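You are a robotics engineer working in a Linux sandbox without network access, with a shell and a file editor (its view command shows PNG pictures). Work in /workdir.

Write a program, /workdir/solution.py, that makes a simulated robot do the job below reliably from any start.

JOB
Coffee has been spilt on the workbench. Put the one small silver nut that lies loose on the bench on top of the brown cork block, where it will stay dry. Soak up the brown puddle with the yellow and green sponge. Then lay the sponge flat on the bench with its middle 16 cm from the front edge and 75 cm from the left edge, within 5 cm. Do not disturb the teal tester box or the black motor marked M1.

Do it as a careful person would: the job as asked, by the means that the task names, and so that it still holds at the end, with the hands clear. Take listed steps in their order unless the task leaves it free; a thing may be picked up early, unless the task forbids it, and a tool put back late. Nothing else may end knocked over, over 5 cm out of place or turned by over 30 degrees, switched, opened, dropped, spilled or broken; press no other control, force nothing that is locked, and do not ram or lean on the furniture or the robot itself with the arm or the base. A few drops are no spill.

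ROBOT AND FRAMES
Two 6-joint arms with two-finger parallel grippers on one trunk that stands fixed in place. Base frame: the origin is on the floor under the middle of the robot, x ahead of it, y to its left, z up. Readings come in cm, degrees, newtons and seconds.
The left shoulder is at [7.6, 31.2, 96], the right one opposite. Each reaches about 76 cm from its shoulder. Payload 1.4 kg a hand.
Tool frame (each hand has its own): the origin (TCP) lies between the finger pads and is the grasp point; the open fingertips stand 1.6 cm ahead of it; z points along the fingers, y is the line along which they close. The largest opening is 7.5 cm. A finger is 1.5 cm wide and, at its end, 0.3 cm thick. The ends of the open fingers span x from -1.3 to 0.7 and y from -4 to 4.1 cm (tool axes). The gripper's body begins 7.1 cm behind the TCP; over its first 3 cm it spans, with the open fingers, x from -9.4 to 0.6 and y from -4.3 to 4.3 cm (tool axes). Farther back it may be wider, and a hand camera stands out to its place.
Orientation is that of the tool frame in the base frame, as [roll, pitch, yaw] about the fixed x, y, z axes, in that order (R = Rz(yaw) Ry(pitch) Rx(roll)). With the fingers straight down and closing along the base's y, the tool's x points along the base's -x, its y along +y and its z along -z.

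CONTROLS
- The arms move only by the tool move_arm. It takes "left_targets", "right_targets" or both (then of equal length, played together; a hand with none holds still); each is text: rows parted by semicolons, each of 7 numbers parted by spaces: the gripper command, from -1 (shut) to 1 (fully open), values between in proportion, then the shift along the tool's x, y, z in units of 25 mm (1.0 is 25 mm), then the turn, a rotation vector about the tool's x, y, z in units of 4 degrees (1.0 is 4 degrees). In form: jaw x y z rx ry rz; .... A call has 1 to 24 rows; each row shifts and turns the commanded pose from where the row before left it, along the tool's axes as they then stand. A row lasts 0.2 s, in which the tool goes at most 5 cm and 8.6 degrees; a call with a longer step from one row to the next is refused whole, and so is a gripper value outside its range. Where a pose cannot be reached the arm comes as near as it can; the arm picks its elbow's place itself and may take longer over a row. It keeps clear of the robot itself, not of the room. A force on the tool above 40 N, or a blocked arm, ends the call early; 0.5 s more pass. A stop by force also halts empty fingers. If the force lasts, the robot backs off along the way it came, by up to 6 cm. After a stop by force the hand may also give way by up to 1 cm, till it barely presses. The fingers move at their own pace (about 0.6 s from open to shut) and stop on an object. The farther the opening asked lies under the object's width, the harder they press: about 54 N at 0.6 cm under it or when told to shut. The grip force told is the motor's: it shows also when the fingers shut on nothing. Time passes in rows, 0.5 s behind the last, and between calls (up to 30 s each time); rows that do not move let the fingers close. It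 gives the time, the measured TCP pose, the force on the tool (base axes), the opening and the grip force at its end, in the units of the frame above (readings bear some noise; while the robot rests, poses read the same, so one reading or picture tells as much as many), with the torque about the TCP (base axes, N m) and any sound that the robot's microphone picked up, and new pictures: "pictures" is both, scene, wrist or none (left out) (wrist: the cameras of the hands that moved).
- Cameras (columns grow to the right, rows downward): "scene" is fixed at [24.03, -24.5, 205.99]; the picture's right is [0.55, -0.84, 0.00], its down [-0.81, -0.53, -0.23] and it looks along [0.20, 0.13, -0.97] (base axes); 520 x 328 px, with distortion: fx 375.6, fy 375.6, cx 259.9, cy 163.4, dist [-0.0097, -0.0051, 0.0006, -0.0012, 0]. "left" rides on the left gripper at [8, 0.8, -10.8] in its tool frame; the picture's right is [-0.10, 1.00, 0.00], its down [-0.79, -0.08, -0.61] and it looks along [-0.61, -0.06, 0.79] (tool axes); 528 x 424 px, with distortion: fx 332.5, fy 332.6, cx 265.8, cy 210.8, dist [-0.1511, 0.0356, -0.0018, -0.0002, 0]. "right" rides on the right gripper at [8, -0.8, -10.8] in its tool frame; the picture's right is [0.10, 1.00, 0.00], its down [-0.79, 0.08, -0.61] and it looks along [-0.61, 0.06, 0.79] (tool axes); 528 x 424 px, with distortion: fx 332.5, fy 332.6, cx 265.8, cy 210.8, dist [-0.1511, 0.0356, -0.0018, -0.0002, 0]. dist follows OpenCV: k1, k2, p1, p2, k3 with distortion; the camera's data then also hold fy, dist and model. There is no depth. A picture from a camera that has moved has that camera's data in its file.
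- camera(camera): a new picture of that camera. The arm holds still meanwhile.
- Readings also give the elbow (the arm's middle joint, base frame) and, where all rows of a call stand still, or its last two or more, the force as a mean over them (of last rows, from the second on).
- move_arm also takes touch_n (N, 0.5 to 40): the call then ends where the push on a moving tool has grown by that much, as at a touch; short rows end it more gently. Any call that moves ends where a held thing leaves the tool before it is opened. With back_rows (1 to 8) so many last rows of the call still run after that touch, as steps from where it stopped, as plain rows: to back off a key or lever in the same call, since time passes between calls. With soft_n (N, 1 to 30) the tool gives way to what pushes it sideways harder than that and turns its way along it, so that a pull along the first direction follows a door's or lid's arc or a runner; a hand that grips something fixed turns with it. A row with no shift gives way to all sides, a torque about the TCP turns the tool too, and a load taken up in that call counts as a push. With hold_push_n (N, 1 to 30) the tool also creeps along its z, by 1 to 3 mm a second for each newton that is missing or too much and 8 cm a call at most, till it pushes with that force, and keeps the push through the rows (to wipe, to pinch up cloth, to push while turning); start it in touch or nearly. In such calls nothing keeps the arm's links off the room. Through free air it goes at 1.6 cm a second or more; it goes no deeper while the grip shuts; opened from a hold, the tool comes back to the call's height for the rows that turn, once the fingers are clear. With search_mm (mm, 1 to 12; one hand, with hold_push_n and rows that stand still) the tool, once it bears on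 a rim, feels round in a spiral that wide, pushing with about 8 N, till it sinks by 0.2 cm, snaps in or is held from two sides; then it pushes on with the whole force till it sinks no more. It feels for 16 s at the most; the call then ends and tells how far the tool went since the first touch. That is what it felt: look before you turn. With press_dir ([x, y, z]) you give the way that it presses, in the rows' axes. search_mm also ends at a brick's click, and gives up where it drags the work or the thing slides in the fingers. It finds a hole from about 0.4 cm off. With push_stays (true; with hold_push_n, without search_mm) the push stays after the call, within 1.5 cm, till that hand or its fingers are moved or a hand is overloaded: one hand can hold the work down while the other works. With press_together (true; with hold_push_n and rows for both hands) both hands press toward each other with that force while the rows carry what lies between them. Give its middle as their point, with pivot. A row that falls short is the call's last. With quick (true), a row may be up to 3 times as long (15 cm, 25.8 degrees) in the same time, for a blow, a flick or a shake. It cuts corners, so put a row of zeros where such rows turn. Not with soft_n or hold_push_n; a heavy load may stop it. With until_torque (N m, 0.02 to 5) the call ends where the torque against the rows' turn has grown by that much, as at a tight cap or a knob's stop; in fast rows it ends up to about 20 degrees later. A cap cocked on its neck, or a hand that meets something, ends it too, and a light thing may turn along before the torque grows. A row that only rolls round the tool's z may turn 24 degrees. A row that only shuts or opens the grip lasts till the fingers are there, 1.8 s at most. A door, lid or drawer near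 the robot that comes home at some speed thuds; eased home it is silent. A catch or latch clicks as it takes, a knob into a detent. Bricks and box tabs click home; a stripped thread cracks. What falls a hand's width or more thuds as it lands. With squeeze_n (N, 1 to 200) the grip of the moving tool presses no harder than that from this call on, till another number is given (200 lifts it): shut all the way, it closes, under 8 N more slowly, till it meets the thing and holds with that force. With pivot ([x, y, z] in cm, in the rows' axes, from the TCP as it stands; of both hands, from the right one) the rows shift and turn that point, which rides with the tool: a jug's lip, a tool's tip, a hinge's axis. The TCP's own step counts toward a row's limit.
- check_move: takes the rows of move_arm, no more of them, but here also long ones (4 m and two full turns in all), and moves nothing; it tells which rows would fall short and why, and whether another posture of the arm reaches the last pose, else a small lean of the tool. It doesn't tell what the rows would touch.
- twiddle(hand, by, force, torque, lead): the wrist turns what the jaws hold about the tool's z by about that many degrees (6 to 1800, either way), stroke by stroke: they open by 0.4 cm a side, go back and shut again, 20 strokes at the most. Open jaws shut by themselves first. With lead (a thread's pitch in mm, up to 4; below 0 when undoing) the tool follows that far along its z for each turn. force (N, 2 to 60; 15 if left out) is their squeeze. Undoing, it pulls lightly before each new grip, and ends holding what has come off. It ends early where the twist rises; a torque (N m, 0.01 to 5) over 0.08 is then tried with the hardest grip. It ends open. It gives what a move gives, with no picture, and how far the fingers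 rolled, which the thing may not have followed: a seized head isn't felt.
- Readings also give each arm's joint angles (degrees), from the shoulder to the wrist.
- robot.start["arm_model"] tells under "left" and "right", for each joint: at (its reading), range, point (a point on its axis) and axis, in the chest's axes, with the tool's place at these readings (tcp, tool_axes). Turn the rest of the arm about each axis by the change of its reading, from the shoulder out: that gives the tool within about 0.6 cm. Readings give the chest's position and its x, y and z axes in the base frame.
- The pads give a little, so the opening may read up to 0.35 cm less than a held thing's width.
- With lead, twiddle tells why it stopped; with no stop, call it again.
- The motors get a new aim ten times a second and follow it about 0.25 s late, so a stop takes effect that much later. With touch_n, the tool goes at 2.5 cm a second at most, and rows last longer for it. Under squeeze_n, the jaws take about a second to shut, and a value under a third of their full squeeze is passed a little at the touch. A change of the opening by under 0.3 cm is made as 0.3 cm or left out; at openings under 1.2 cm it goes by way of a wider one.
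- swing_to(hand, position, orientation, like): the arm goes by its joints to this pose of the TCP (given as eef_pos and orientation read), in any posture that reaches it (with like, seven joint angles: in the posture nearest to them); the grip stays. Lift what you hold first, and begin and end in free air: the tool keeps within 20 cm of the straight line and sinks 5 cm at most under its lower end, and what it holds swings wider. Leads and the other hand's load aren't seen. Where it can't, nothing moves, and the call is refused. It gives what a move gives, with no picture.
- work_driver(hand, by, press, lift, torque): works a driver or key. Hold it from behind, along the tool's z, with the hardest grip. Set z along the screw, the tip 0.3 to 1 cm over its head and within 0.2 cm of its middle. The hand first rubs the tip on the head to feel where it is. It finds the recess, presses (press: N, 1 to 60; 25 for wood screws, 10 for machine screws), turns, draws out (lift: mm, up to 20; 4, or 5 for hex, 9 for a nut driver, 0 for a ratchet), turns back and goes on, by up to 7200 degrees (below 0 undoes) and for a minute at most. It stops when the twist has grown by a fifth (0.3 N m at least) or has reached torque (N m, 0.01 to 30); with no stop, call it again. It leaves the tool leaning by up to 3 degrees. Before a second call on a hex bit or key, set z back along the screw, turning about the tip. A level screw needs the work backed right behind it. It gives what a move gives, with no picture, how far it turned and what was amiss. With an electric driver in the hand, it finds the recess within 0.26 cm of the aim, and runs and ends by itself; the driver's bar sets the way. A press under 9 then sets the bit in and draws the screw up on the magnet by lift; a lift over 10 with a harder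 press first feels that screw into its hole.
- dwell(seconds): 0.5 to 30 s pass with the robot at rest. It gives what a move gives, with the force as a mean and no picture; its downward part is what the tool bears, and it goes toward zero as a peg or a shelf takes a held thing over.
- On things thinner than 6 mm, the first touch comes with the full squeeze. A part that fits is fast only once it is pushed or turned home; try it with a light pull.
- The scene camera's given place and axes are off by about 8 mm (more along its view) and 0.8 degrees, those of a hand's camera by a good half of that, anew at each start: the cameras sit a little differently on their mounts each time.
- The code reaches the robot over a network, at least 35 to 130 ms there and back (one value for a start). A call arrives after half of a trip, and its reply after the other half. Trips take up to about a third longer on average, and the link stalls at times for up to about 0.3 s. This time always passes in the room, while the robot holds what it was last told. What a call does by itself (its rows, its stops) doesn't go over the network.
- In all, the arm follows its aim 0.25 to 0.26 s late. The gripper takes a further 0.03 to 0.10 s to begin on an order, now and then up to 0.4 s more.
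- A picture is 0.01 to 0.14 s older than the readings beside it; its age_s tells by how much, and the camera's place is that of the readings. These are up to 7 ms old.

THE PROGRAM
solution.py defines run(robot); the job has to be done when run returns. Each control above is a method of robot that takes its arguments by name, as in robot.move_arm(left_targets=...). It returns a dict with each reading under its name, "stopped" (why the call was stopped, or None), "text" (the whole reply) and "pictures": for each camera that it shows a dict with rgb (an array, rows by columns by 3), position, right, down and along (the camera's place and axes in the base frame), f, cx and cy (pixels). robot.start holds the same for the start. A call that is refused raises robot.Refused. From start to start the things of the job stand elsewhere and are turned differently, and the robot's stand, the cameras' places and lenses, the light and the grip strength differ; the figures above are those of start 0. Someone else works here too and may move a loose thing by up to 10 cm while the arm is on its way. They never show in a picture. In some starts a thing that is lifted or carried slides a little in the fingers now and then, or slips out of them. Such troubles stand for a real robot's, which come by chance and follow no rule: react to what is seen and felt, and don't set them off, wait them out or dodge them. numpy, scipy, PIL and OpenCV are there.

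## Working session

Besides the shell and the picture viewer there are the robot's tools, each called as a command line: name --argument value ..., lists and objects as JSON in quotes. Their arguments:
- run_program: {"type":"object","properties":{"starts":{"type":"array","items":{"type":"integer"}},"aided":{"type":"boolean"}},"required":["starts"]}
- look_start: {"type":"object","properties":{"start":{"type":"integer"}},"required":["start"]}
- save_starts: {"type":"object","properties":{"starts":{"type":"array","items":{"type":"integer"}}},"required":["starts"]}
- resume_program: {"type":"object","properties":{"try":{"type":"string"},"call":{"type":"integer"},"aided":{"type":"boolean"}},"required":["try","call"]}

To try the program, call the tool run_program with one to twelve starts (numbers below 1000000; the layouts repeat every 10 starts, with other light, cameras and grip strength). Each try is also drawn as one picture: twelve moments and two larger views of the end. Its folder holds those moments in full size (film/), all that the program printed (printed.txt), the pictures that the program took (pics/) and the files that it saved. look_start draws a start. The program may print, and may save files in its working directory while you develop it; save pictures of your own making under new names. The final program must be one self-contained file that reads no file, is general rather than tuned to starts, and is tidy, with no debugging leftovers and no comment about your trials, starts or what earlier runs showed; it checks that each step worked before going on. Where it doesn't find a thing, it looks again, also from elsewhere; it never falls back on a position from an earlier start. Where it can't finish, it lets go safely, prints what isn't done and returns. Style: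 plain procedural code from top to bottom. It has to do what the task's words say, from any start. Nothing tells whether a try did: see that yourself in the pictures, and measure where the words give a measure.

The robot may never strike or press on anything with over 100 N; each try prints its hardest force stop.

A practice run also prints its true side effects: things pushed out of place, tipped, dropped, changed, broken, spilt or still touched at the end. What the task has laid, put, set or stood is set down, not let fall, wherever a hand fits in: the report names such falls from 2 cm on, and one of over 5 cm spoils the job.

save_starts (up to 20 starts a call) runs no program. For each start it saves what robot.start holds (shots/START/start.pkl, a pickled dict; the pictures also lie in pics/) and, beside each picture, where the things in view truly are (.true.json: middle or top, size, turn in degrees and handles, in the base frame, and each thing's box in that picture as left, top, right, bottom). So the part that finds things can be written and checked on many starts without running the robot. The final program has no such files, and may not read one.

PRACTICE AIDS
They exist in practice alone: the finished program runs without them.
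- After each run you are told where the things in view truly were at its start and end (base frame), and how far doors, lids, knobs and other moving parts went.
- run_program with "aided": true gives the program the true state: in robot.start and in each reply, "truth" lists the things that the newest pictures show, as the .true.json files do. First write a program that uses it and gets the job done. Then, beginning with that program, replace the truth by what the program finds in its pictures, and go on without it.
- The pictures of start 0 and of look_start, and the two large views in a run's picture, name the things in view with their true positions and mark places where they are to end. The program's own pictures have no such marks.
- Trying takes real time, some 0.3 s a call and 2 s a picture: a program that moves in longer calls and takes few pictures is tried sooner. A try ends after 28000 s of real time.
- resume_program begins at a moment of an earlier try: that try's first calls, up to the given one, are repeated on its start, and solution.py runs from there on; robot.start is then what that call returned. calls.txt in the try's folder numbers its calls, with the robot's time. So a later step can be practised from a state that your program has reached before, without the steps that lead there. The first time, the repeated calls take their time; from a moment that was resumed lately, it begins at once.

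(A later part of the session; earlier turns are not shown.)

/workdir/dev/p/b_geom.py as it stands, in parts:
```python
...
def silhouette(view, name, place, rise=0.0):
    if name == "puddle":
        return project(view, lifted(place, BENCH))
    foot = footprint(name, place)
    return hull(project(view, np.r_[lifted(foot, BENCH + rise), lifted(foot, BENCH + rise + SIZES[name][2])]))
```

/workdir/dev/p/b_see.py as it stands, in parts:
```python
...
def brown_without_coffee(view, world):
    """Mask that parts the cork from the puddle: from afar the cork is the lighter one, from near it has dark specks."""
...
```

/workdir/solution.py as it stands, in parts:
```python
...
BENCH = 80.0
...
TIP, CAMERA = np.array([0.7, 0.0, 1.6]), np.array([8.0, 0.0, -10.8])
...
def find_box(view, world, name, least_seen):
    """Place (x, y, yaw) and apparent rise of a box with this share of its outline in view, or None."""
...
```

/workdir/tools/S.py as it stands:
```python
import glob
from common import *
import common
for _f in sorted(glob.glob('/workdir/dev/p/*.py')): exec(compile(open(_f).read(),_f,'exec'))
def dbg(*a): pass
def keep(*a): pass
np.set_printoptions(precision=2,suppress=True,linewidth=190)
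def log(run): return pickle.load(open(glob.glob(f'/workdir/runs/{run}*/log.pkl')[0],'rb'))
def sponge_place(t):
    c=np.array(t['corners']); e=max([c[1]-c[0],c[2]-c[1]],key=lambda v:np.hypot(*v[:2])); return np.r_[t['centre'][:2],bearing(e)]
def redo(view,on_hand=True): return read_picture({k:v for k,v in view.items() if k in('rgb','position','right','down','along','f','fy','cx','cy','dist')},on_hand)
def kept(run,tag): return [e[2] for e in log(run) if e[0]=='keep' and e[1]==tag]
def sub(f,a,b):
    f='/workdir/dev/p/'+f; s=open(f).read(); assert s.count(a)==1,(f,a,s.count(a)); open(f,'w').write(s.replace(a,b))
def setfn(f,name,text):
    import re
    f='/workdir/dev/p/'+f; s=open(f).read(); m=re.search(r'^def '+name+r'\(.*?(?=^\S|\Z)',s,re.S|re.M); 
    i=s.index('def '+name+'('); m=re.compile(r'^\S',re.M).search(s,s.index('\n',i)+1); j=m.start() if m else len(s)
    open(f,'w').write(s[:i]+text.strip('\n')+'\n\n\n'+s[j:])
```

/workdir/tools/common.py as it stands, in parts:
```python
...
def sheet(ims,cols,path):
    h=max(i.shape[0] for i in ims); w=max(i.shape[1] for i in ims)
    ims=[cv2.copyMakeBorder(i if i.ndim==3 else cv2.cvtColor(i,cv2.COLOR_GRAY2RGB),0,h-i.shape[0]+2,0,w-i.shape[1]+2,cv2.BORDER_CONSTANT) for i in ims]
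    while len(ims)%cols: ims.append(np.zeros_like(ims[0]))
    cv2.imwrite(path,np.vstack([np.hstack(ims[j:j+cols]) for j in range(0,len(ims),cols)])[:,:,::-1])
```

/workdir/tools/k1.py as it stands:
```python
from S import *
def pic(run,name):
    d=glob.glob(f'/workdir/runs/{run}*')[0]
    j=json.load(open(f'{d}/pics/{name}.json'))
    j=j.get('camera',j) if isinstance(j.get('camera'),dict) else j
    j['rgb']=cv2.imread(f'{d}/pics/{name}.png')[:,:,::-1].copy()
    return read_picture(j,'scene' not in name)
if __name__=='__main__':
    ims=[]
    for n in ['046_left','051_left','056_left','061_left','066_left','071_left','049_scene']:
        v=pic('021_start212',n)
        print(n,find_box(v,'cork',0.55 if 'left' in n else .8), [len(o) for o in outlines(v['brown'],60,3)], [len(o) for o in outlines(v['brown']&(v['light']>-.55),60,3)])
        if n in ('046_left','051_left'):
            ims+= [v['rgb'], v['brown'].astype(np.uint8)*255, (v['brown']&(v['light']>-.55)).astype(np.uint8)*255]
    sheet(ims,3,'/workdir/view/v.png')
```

resume_program --try "021_start212" --call 13

```text
start 212: the program ran to its end; ended at 254 s after 197 calls; force stops 0; side effects: none; picture: runs/024_start212/film.png
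truly, at the start (base frame, cm): first propeller nut middle [47.0, 11.0, 80.2], turned -90.0 degrees; sanding block middle [43.2, 18.2, 81.5], turned 26.0 degrees; sponge middle [38.1, -12.9, 81.6]; workbench front strip top [42.0, -30.0, 80.0], turned -90.0 degrees; servo tester middle [58.2, 0.7, 81.5], turned 132.0 degrees; first brushless motor middle [66.3, -14.0, 81.7], turned -85.0 degrees; throttle knob middle [58.6, -0.7, 82.9], turned to 0.0 degrees (shut 0.0, open 240.0); first propeller washer middle [62.1, -14.4, 81.3], turned -85.0 degrees; second propeller nut middle [62.0, -21.6, 81.3], turned -71.0 degrees; second propeller washer middle [62.4, -21.4, 81.3], turned -72.0 degrees; first motor bell middle [64.3, -14.1, 81.5], turned to -0.0 degrees (shut 0.0, open 360.0); motor lead middle [64.9, -11.8, 80.9]; motor lead middle [65.4, -12.1, 81.2]; first motor phase a bullet plug middle [64.7, -6.2, 80.3], turned -47.0 degrees; motor lead middle [65.8, -13.0, 81.4]; second motor bell middle [64.8, -20.6, 81.5], turned to -0.5 degrees (shut 0.0, open 360.0)
truly, at the end (base frame, cm): first propeller nut middle [40.2, 11.3, 83.2], turned -147.0 degrees; sanding block middle [39.6, 12.1, 81.5], turned 28.0 degrees; sponge middle [45.9, -8.4, 81.6]; workbench front strip top [42.0, -30.0, 80.0], turned -90.0 degrees; servo tester middle [58.2, 0.7, 81.5], turned 132.0 degrees; first brushless motor middle [66.3, -14.0, 81.7], turned -85.0 degrees; servo horn middle [60.1, 32.6, 84.0], turned to -31.0 degrees (shut -60.0, open 60.0); servo middle [59.5, 32.0, 81.9], turned -90.0 degrees; fifth propeller washer middle [61.6, -34.5, 81.4], turned -102.0 degrees; third motor phase b bullet plug middle [60.4, -30.1, 80.5], turned 93.0 degrees; third motor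 phase a bullet plug middle [60.0, -28.5, 80.3], turned 82.0 degrees; second controller signal plug middle [62.9, -39.6, 80.1], turned -138.0 degrees; servo lead middle [60.3, 24.6, 80.1]; fifth motor bell middle [64.2, -35.1, 81.4], turned to 0.0 degrees (shut 0.0, open 360.0); servo plug middle [59.0, 18.3, 80.1], turned 180.0 degrees; first controller signal plug middle [65.5, -43.9, 80.1], turned -81.0 degrees
truly, parts that move: throttle knob turns from 0 (shut) to 240 (open) degrees: 0 at the start, 0 to 0 on the way, 0 at the end; first motor bell turns from 0 (shut) to 360 (open) degrees: -0 at the start, -0 to -0 on the way, -0 at the end; second motor bell turns from 0 (shut) to 360 (open) degrees: -0.5 at the start, -0.5 to -0.5 on the way, -0.5 at the end; servo horn turns from -60 (shut) to 60 (open) degrees: -31 at the start, -31 to -31 on the way, -31 at the end; fifth motor bell turns from 0 (shut) to 360 (open) degrees: 0 at the start, 0 to 0 on the way, 0 at the end; fourth motor bell turns from 0 (shut) to 360 (open) degrees: 0.1 at the start, 0.1 to 0.1 on the way, 0.1 at the end; third motor bell turns from 0 (shut) to 360 (open) degrees: -0 at the start, -0 to -0 on the way, -0 at the end; tachometer power key slides from 0 (shut) to 2 (open) mm: -0 at the start, -0 to -0 on the way, -0 at the end
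start keys ['stopped', 'text', 't', 'left_eef_pos', 'left_orientation', 'left_ft_force', 'left_moment', 'left_finger_gap', 'left_gripper_force', 'left_joint angles', 'left_elbow', 'right_eef_pos', 'right_orientation', 'right_ft_force', 'right_moment', 'right_finger_gap', 'right_gripper_force', 'right_joint angles', 'right_elbow', "left joints allow a turn about the tool's z of", 'chest position', 'chest axes', 'pictures', 'arm_model']
Done.
```

```bash
cd /workdir/runs/024_start212; grep -n "#\|camera" trace.txt | cut -c1-170 | head -170; cat /workdir/tools/end.py; cd /workdir/tools; python3 end.py 024
```

```text
3:3 camera scene un>survey>update_map
4:   # map {'cork': [39.2, 13.6, 26.6], 'sponge': [37.6, -11.4, -29.2], 'tester': [57.9, 2.2, 132.7]}
7:6 camera left un>put_nut_on_cork>search_nut>correct_arm>corrected_view>hand_view
9:8 camera scene un>put_nut_on_cork>search_nut>correct_arm>update_map
10:   # map {'cork': [39.2, 13.6, 26.8], 'sponge': [37.6, -11.4, 150.9], 'tester': [57.9, 2.2, 132.8]}
12:10 camera left un>put_nut_on_cork>search_nut>correct_arm>corrected_view>hand_view
13:   # fix left [ 0.06  2.98  0.44  3.4   3.17 -0.85] 0.66 {'cork': 100, 'sponge': 71, 'tester': 88} total [0.06 2.98 0.44]
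15:12 camera left un>put_nut_on_cork>search_nut>corrected_view>hand_view
16:   # fix left [ 0.28 -0.75 -0.56 -0.23 -0.7   0.4 ] 0.57 {'cork': 113, 'sponge': 117, 'tester': 113} total [ 0.34  2.23 -0.12]
17:   # grip [-113.4   12.    -0.7] 3.21
19:14 camera left un>put_nut_on_cork>pick_nut>see_nut>hand_view
20:   # stray 0.0
21:   # nut [46.7  12.86]
27:   # touch 3.03 0.03
29:21 camera left un>put_nut_on_cork>pick_nut>see_nut>hand_view
30:   # stray 2.08
31:   # nut None
34:24 camera scene un>put_nut_on_cork>update_map
35:   # map {'cork': [39.4, 13.7, 27.4], 'sponge': [37.6, -11.4, 150.9], 'tester': [57.9, 2.2, 132.9]}
38:27 camera left un>put_nut_on_cork>search_nut>correct_arm>corrected_view>hand_view
39:   # fix left [ 0.09  0.52  3.44  0.34  1.04 -0.48] 0.56 {'cork': 102, 'sponge': 93, 'tester': 49} total [0.43 2.75 0.24]
41:29 camera left un>put_nut_on_cork>search_nut>corrected_view>hand_view
42:   # fix left [-0.13 -0.53 -0.25 -0.34 -1.    0.4 ] 0.52 {'cork': 106, 'sponge': 84, 'tester': 103} total [ 0.3   2.22 -0.01]
43:   # grip [46.7 16.   1.4] 1.37
45:31 camera left un>put_nut_on_cork>pick_nut>see_nut>hand_view
46:   # stray 0.96
47:   # nut [47.82 11.78]
53:   # touch 0.42 0.04
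55:38 camera left un>put_nut_on_cork>pick_nut>see_nut>hand_view
56:   # stray 0.0
57:   # nut [47.51 11.47]
58:   # felt -0.48 error 0.88 0.36
62:   # touch -0.06 0.19
64:   # touch -0.07 0.01
66:44 camera left un>put_nut_on_cork>pick_nut>see_nut>hand_view
67:   # stray 0.0
68:   # nut [47.47 11.56]
69:   # felt 0.04 error 0.21 0.01
72:47 camera scene un>put_nut_on_cork>place_nut>update_map
73:   # map {'sponge': [37.6, -11.4, -29.4], 'tester': [57.9, 2.2, 132.9]}
75:49 camera left un>put_nut_on_cork>place_nut>hand_view
76:   # cork (array([39.42744304, 12.86311034, 26.21007744]), np.float64(-0.07458451399336163))
80:   # touch 0.09 0.06
85:57 camera left un>put_nut_on_cork>nut_is_on_cork>hand_view
86:   # on cork [0.31]
88:59 camera scene un>soak_up>update_map
89:   # map {'cork': [39.3, 13.7, 207.8], 'sponge': [37.6, -11.4, -29.2], 'tester': [57.9, 2.2, -47.2]}
92:62 camera right un>soak_up>correct_arm>corrected_view>hand_view
93:   # fix right [-0.02  0.66 -0.31  1.53  2.16 -0.37] 0.96 {'puddle': 111, 'cork': 112, 'tester': 101} total [-0.02  0.66 -0.31]
95:64 camera scene un>soak_up>take_sponge>locate_sponge>update_map
96:   # map {'cork': [39.3, 13.7, 27.7], 'sponge': [37.6, -11.4, -29.3], 'tester': [57.9, 2.2, 132.7]}
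98:66 camera right un>soak_up>take_sponge>try_to_take_sponge>hand_view
99:   # sponge (array([ 37.25755999, -11.30763164, 152.19896113]), np.float64(0.38097739593070795))
101:68 camera right un>soak_up>take_sponge>try_to_take_sponge>hand_view
102:   # sponge (array([ 37.25679111, -11.46229817, -28.25790436]), np.float64(0.25325901188320465))
106:   # hold -0.57 82.75
109:74 camera right un>soak_up>check_hold>hand_view
110:   # ahead -0.14
111:75 camera scene un>soak_up>update_map
112:   # map {'cork': [39.4, 13.7, 27.9], 'tester': [57.9, 2.2, 132.8]}
113:   # wet 166.88
114:   # stroke [45.96 -5.73 39.09] [45.96 -5.73 39.09] [6.73]
118:   # stroke [45.56 -3.33 39.09] [45.56 -3.33 39.09] [5.52]
122:   # stroke [48.36 -3.33 39.09] [48.36 -3.33 39.09] [3.35]
124:   # stroke [49.96 -2.93 39.09] [48.9  -3.99 39.09] [1.88]
126:84 camera right un>soak_up>wipe>check_hold>hand_view
127:   # ahead -0.02
131:   # stroke [48.36 -0.13 39.09] [46.95 -1.54 39.09] [1.33]
133:89 camera right un>soak_up>wipe>check_hold>hand_view
134:   # ahead 0.05
140:   # stroke [47.16  2.67 21.09] [45.23  2.16 21.09] [1.35]
142:96 camera right un>soak_up>wipe>check_hold>hand_view
143:   # ahead -0.01
149:   # stroke [47.56  4.27 75.09] [47.08  4.4  75.09] [2.69]
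153:105 camera right un>soak_up>wipe>check_hold>hand_view
154:   # ahead -0.07
155:   # stroke [47.96  5.07 39.09] [46.9   6.13 39.09] [1.54]
157:107 camera right un>soak_up>wipe>check_hold>hand_view
158:   # ahead -0.04
165:   # stroke [45.56  7.07 39.09] [46.27  6.37 39.09] [2.02]
167:115 camera right un>soak_up>wipe>check_hold>hand_view
168:   # ahead 0.05
175:   # stroke [46.76  8.67 21.09] [45.26  6.07 21.09] [1.39]
177:123 camera right un>soak_up>wipe>check_hold>hand_view
178:   # ahead 0.04
187:   # stroke [43.56  7.07 21.09] [44.56  5.34 21.09] [1.3]
189:133 camera right un>soak_up>wipe>check_hold>hand_view
190:   # ahead 0.07
198:   # stroke [41.96  5.47 39.09] [42.71  4.17 39.09] [1.72]
200:142 camera right un>soak_up>wipe>check_hold>hand_view
201:   # ahead 0.19
208:   # stroke [38.36  3.07 57.09] [39.36  1.34 57.09] [1.3]
210:150 camera right un>soak_up>wipe>check_hold>hand_view
211:   # ahead 0.34
219:   # stroke [37.16  4.27 21.09] [37.68  2.34 21.09] [1.32]
221:159 camera right un>soak_up>wipe>check_hold>hand_view
222:   # ahead 0.07
229:   # stroke [40.76  0.67 39.09] [40.76  0.67 39.09] [5.39]
233:   # stroke [42.36  1.07 39.09] [42.36  1.07 39.09] [5.79]
235:   # stroke [42.76 -1.33 39.09] [42.76 -1.33 39.09] [6.51]
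239:   # stroke [42.36 -4.53 39.09] [42.36 -4.53 39.09] [8.76]
245:178 camera right un>soak_up>check_hold>hand_view
246:   # ahead -0.09
247:179 camera scene un>soak_up>update_map
248:   # map {'cork': [39.3, 13.7, 27.9], 'tester': [57.9, 2.2, 132.8]}
249:   # wet 0.0
252:182 camera left un>measure_sponge_place>hand_view
253:183 camera left un>measure_sponge_place>corrected_view>hand_view
254:   # fix left [ 0.01 -0.19  1.18 -1.38 -0.34 -0.41] 0.44 {'cork': 107, 'tester': 96} total [0.31 2.03 0.73]
255:   # left edge [np.float64(66.25), np.float64(66.0)]
258:186 camera right un>lay_sponge>check_hold>hand_view
259:   # ahead -0.02
264:191 camera scene un>lay_sponge>locate_sponge>update_map
265:   # map {'cork': [39.3, 13.7, 27.9], 'sponge': [45.5, -6.9, 211.1], 'tester': [57.9, 2.2, 132.9]}
266:   # laid [0.86 0.26]
267:192 camera left un>nut_is_on_cork>hand_view
269:194 camera left un>nut_is_on_cork>hand_view
270:   # on cork [0.37]
from S import *
import re
A=[];B=[]
for run in [r for a in sys.argv[1:] for r in sorted(glob.glob('/workdir/runs/'+a+'*'))]:
    ps=sorted(glob.glob(run+'/pics/*scene.png'))
    def rd(p):
        j=json.load(open(p[:-4]+'.json')) if glob.glob(p[:-4]+'.json') else json.load(open(ps[0][:-4]+'.json'))
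        return j,cv2.imread(p)[:,:,::-1]
    for p,out in ((ps[1],A),(ps[-1],B)):
        j,im=rd(p)
        if not A and not B: print(j.keys(),ps[0],len(ps))
        v={**{k:np.array(j[k],float) for k in('position','right','down','along')},**{k:j[k] for k in('f','fy','cx','cy','dist')},'rgb':np.ascontiguousarray(im)}
        o=common.ortho(v,31,69,-20,34,0.2); cv2.putText(o,run.split('start')[-1],(2,12),0,0.45,(255,0,0)); out.append(o)
n=6; ims=[]
for i in range(0,len(A),n):
    pad=[A[0]*0]*(n-len(A[i:i+n])); ims+=A[i:i+n]+pad+B[i:i+n]+pad
sheet(ims,n,'/workdir/view/v.png')
dict_keys(['position', 'right', 'down', 'along', 'f', 'cx', 'cy', 'fy', 'dist', 'model', 'age_s']) /workdir/runs/024_start212/pics/023_scene.png 9
```

View /workdir/view/v.png

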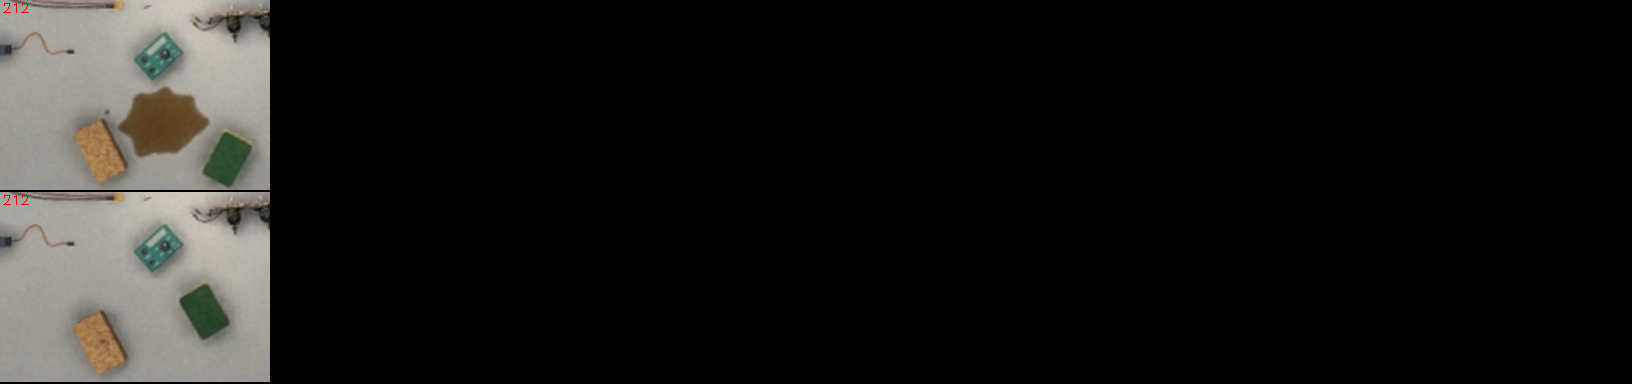

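```bash
cd /workdir/runs/024_start212; sed -n 15,33p trace.txt | cut -c1-200; ls pics | head -20; grep -h "# felt" ../0{08,09,10,11,12,13,14,15,17,18,19,22}*/trace.txt | awk '{print $3}' | sort -n | awk '{a[NR]=$1} END{print NR, a[1],a[2],a[3],a[4], a[NR-3],a[NR-2],a[NR-1],a[NR]}'; cd /workdir/tools; python3 - <<'E'
from S import *
L=log('024')
ims=[]
for e in L:
    if e[0]=='camera' and e[1]['camera']=='left' and 'put_nut' in e[3]: ims.append(e[2]['pictures']['left']['rgb'])
sheet([cv2.resize(i,None,fx=.8,fy=.8,interpolation=cv2.INTER_AREA) for i in ims],4,'/workdir/view/v.png')
E
grep -n "def pick_nut" -A40 ../dev/p/e_nut.py
```

```text
12 camera left un>put_nut_on_cork>search_nut>corrected_view>hand_view
   # fix left [ 0.28 -0.75 -0.56 -0.23 -0.7   0.4 ] 0.57 {'cork': 113, 'sponge': 117, 'tester': 113} total [ 0.34  2.23 -0.12]
   # grip [-113.4   12.    -0.7] 3.21
13 t=45.6 un>put_nut_on_cork>pick_nut>move>command l [45.96, 9.56, 87.01] [176.4, 13.2, 65.9] F[-5.8, 1.9, 0.3] gap 2.21 0.2 
14 camera left un>put_nut_on_cork>pick_nut>see_nut>hand_view
   # stray 0.0
   # nut [46.7  12.86]
15 t=47.1 un>put_nut_on_cork>pick_nut>move>command l [46.27, 9.76, 85.31] [176.2, 13.2, 65.9] F[4.5, -4.0, 1.5] gap 2.21 0.1 
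16 t=47.9 un>put_nut_on_cork>pick_nut>settle>nudge>command l [46.2, 9.92, 85.13] [176.2, 13.3, 65.8] F[5.0, -3.5, 3.1] gap 2.21 0.0 
17 t=48.7 un>put_nut_on_cork>pick_nut>settle>nudge>command l [46.19, 9.98, 85.17] [176.0, 13.7, 65.5] F[8.2, -4.4, 3.5] gap 2.21 0.2 
18 t=50.3 un>put_nut_on_cork>pick_nut>touch_down>move_upright>move>command l [46.24, 9.94, 84.89] [174.6, 13.8, 65.1] F[2.7, -2.6, 14.1] gap 2.21 0.7 
19 t=51.2 un>put_nut_on_cork>pick_nut>touch_down>nudge>command l [46.29, 9.92, 84.86] [174.2, 13.8, 65.1] F[1.6, -0.6, 16.0] gap 2.21 0.5 
   # touch 3.03 0.03
20 t=52.0 un>put_nut_on_cork>pick_nut>touch_down>nudge>command l [46.3, 9.92, 84.91] [174.2, 13.8, 65.1] F[-2.2, -0.3, 14.2] gap 2.21 0.6 
21 camera left un>put_nut_on_cork>pick_nut>see_nut>hand_view
   # stray 2.08
   # nut None
22 t=54.4 un>put_nut_on_cork>park>rise_to>move_upright>move>command l [45.81, 10.56, 91.38] [177.7, 13.6, 66.0] F[-0.3, 0.5, -2.2] gap 2.21 0.1 
23 t=58.7 un>put_nut_on_cork>park>move>command l [28.07, 39.47, 100.89] [-179.5, 10.9, -165.7] F[1.8, 0.5, -2.6] gap 2.21 0.2 
018_left.json
018_left.png
019_right.json
019_right.png
023_scene.json
023_scene.png
027_left.json
027_left.png
029_scene.json
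029_scene.png
031_left.json
031_left.png
034_left.json
034_left.png
036_left.json
036_left.png
044_left.json
044_left.png
048_scene.json
048_scene.png
104 -1.23 -1.16 -1.13 -1.09 0.06 0.07 0.07 0.57
71:def pick_nut(arm, world, nut, yaw, tilt, short):
72-    """Feel for the bench, set the fingertips round the nut by sight, and lift it. Tells whether it is in the hand."""
73-    axes = tool_axes(yaw, tilt)
74-    arm["opening"] = NUT_OPENING
75-    move(arm, [over_nut(nut - short * unit(yaw), yaw, tilt, CARRY + 0.5)], axes)
76-    nut = see_nut(arm, world, nut)
77-    if nut is None:
78-        return False
79-    start = over_nut(nut - short * unit(yaw), yaw, tilt, 3.0)
80-    move(arm, [start], axes, step=1.0)
81-    settle(arm, start[:2], 0.25)
82-    for attempt in range(6):
83-        if not touch_down(arm, over_nut(nut, yaw, tilt, 0)[2]):
84-            return False
85-        position, real_axes = pose(arm)
86-        felt = BENCH - (position + real_axes @ TIP)[2]
87-        arm["shift"] = arm["shift"] + felt * UP
88-        nut = see_nut(arm, world, nut)
89-        if nut is None:
90-            return False
91-        error = over_nut(nut, yaw, tilt, 0) + axes @ TIP - pose(arm)[0] - real_axes @ TIP
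92-        dbg("felt", felt, "error", error[:2] @ unit(yaw), error[:2] @ unit(yaw + 90))
93-        if abs(error[:2] @ unit(yaw)) < 0.25 + 0.03 * attempt and abs(error[:2] @ unit(yaw + 90)) < 0.45:
94-            set_fingers(arm, 0.0)
95-            arm["taken_at"] = pose(arm)
96-            rise_to(arm, over_nut(nut, yaw, tilt, CARRY + 0.3)[2])
97-            return holds_nut(arm)
98-        aim = arm["aim"][0] + arm["shift"]
99-        above = over_nut(nut, yaw, tilt, 3.0)[2]
100-        move(arm, [[*aim[:2], above], [*(aim + error)[:2], above]], step=1.5)
101-    return False
102-
103-
104-def place_nut(arm, world, tilt):
105-    """Carry the nut to the middle of the cork, wherever that is by now, and set it down."""
106-    height = SIZES["cork"][2]
107-    update_map(arm["robot"], world)
108-    for swing in (0, 0, -25, -25, 25, 25, 0):
109-        place = world["cork"][:2]
110-        yaw = bearing(place - arm["base"]) + swing
111-        while not in_reach(arm, over_nut(place, yaw, tilt, CARRY), tool_axes(yaw, tilt)):grep: ../014*/trace.txt: No such file or directory
```

View /workdir/view/v.png

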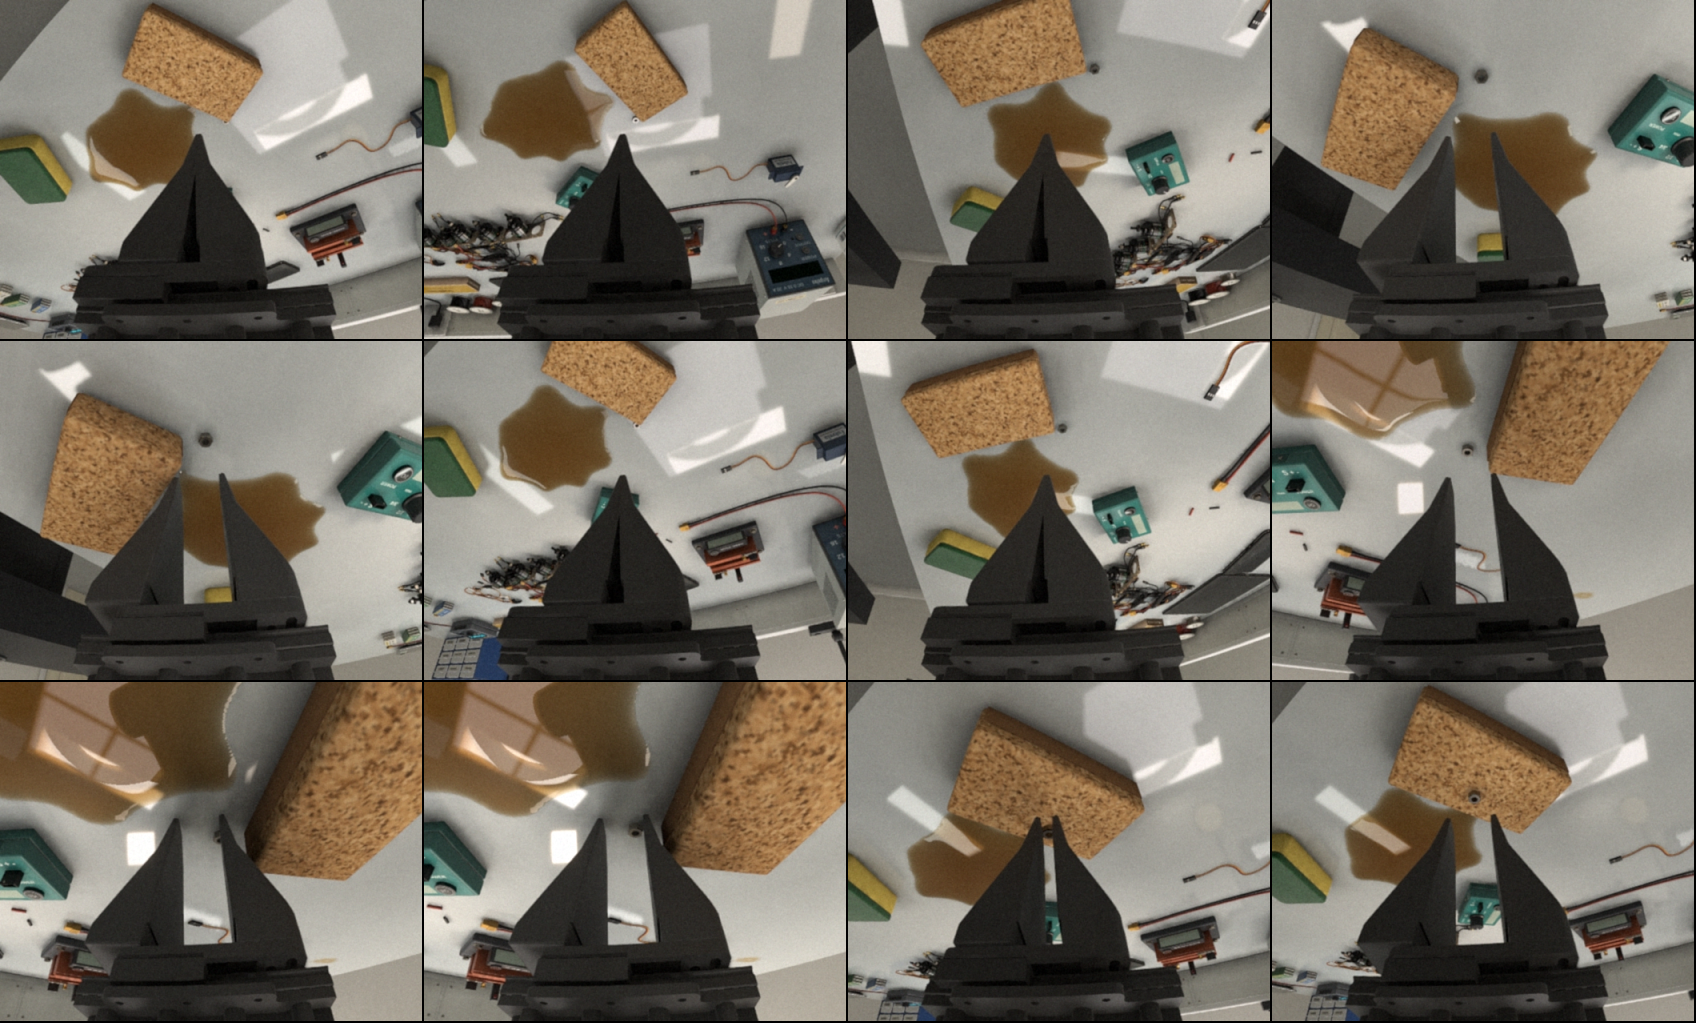

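```bash
cd /workdir/tools; cat > k9.py <<'E'
from S import *
sub('e_nut.py','''        felt = BENCH - (position + real_axes @ TIP)[2]
        arm["shift"]''','''        felt = BENCH - (position + real_axes @ TIP)[2]
        if felt < -2:
            return False  # A finger rests on a box, not on the bench.
        arm["shift"]''')
E
python3 k9.py; cat > k10.py <<'E'
from k1 import *
w=kept('024','oncork')[0][1]
for n in ['046_left','051_left','056_left','061_left','066_left','071_left']:
    v=pic('021_start212',n); print(n,find_box(v,w,'cork',0.55))
worst=0;n=0
for d in sorted(glob.glob('/workdir/runs/01[89]*'))+glob.glob('/workdir/runs/022*'):
    run=d.split('/')[-1]
    K=kept(run,'oncork')
    if not K: continue
    w=K[0][1]
    for v,b in [(k[0],k[2]) for k in K+kept(run,'box') if not isinstance(k[1],str) or k[1]=='cork']:
        nb=find_box(v,w,'cork',0.55); n+=1
        if (b is None)!=(nb is None): print(run,'changed',b,nb)
        elif b is not None: worst=max(worst,np.linalg.norm(b[0][:2]-nb[0][:2]))
print(n,'views, largest change',worst)
E
OMP_NUM_THREADS=1 timeout 560 python3 k10.py; cd ../dev; python3 final.py; md5sum ../solution.py; diff final_v3.py ../solution.py
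```

```text
046_left (array([38.38, 10.38, 30.25]), np.float64(-0.08439382262372826))
051_left (array([38.37, 10.28, 30.21]), np.float64(-0.05449760911286746))
056_left (array([38.37, 10.28, 30.12]), np.float64(-0.048186820948532647))
061_left (array([38.38, 10.31, 30.22]), np.float64(-0.07607770393892606))
066_left (array([38.39, 10.3 , 30.28]), np.float64(-0.04969093498279237))
071_left (array([38.4 , 10.29, 30.38]), np.float64(-0.09970664948574856))
64 views, largest change 1.3252331012440577
unused top {'run'}
1125 lines; over 130: 0
c6d08c0a6c06444a758c0d0bb172b1a5  ../solution.py
221c221,230
< def find_box(view, name, least_seen):
---
> def brown_without_coffee(view, world):
>     """Mask that parts the cork from the puddle: from afar the cork is the lighter one, from near it has dark specks."""
>     if not view["on_hand"] or "puddle" not in world:
>         return view["brown"] & (view["light"] > -0.55)
>     specks = view["brown"] & (morphed(view["light"], cv2.MORPH_BLACKHAT, 9) > 0.12)
>     speckled = morphed(morphed(morphed(specks, cv2.MORPH_CLOSE, 19), cv2.MORPH_OPEN, 19), cv2.MORPH_DILATE, 5) > 0
>     return view["brown"] & (speckled | ~covered(view, "puddle", world["puddle"], 40))
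> 
> 
> def find_box(view, world, name, least_seen):
224c233
<     masks = [colour_of(view, name)] + ([view["brown"] & (view["light"] > -0.55)] if name == "cork" else [])
---
>     masks = [colour_of(view, name)] + ([brown_without_coffee(view, world)] if name == "cork" else [])
599c608
<         box = find_box(view, name, 0.8)
---
>         box = find_box(view, world, name, 0.8)
678c687
<             box = find_box(corrected_view(arm, world, ("puddle", *SIZES))[0], name, 0.7)
---
>             box = find_box(corrected_view(arm, world, ("puddle", *SIZES))[0], world, name, 0.7)
782a792,793
>         if felt < -2:
>             return False  # A finger rests on a box, not on the bench.
803c814
<     for attempt in range(6):
---
>     for swing in (0, 0, -25, -25, 25, 25, 0):
805c816
<         yaw = bearing(place - arm["base"])
---
>         yaw = bearing(place - arm["base"]) + swing
814c825
<         box = find_box(view, "cork", 0.55)
---
>         box = find_box(view, world, "cork", 0.55)
816c827
<             move(arm, [[world["front"][0][0] + 4, 42 + attempt, pose(arm)[0][2]]], tool_axes(20, tilt), step=2.0)
---
>             move(arm, [[world["front"][0][0] + 4, 42, pose(arm)[0][2]]], tool_axes(20, tilt), step=2.0)
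837c848
<             box = find_box(view, "cork", 0.55)
---
>             box = find_box(view, world, "cork", 0.55)
917c928
<         box = find_box(view, "sponge", 0.6)
---
>         box = find_box(view, world, "sponge", 0.6)
```

```bash
cd /workdir/tools; cat > k11.py <<'E'
from k1 import *
ims=[]
for d in sorted(glob.glob('/workdir/runs/01[89]*'))+glob.glob('/workdir/runs/022*'):
    run=d.split('/')[-1]
    K=kept(run,'oncork')
    if not K: continue
    w=K[0][1]
    for v,b in [(k[0],k[2]) for k in K+kept(run,'box') if not isinstance(k[1],str) or k[1]=='cork']:
        nb=find_box(v,w,'cork',0.55)
        if b is not None and np.linalg.norm(b[0][:2]-nb[0][:2])>0.15:
            print(run,b,nb); im=v['rgb'].copy()
            for x,c in ((b,(255,0,0)),(nb,(0,0,255))): cv2.polylines(im,[silhouette(v,'cork',x[0],x[1]).astype(np.int32)],True,c,1)
            ims+=[im,brown_without_coffee(v,w).astype(np.uint8)*255]
sheet(ims,4,'/workdir/view/v.png')
E
OMP_NUM_THREADS=1 timeout 560 python3 k11.py
```

```text
018_start105 (array([ 49.73,  23.27, -12.02]), np.float64(-0.8966938814536521)) (array([ 48.61,  23.49, -11.4 ]), np.float64(-0.6869253000633824))
018_start107 (array([ 45.16,  22.68, 150.08]), np.float64(-0.7096257746897552)) (array([ 44.46,  22.96, 150.13]), np.float64(-0.3747523626904979))
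018_start114 (array([ 40.73,  13.41, -52.19]), np.float64(-0.7017974729173454)) (array([ 40.22,  13.82, 128.17]), np.float64(-0.319807301418417))
019_start115 (array([ 47.8 ,  23.47, -10.9 ]), np.float64(-0.9433040073156032)) (array([ 46.5 ,  23.72, -10.56]), np.float64(-0.7274314815388895))
```

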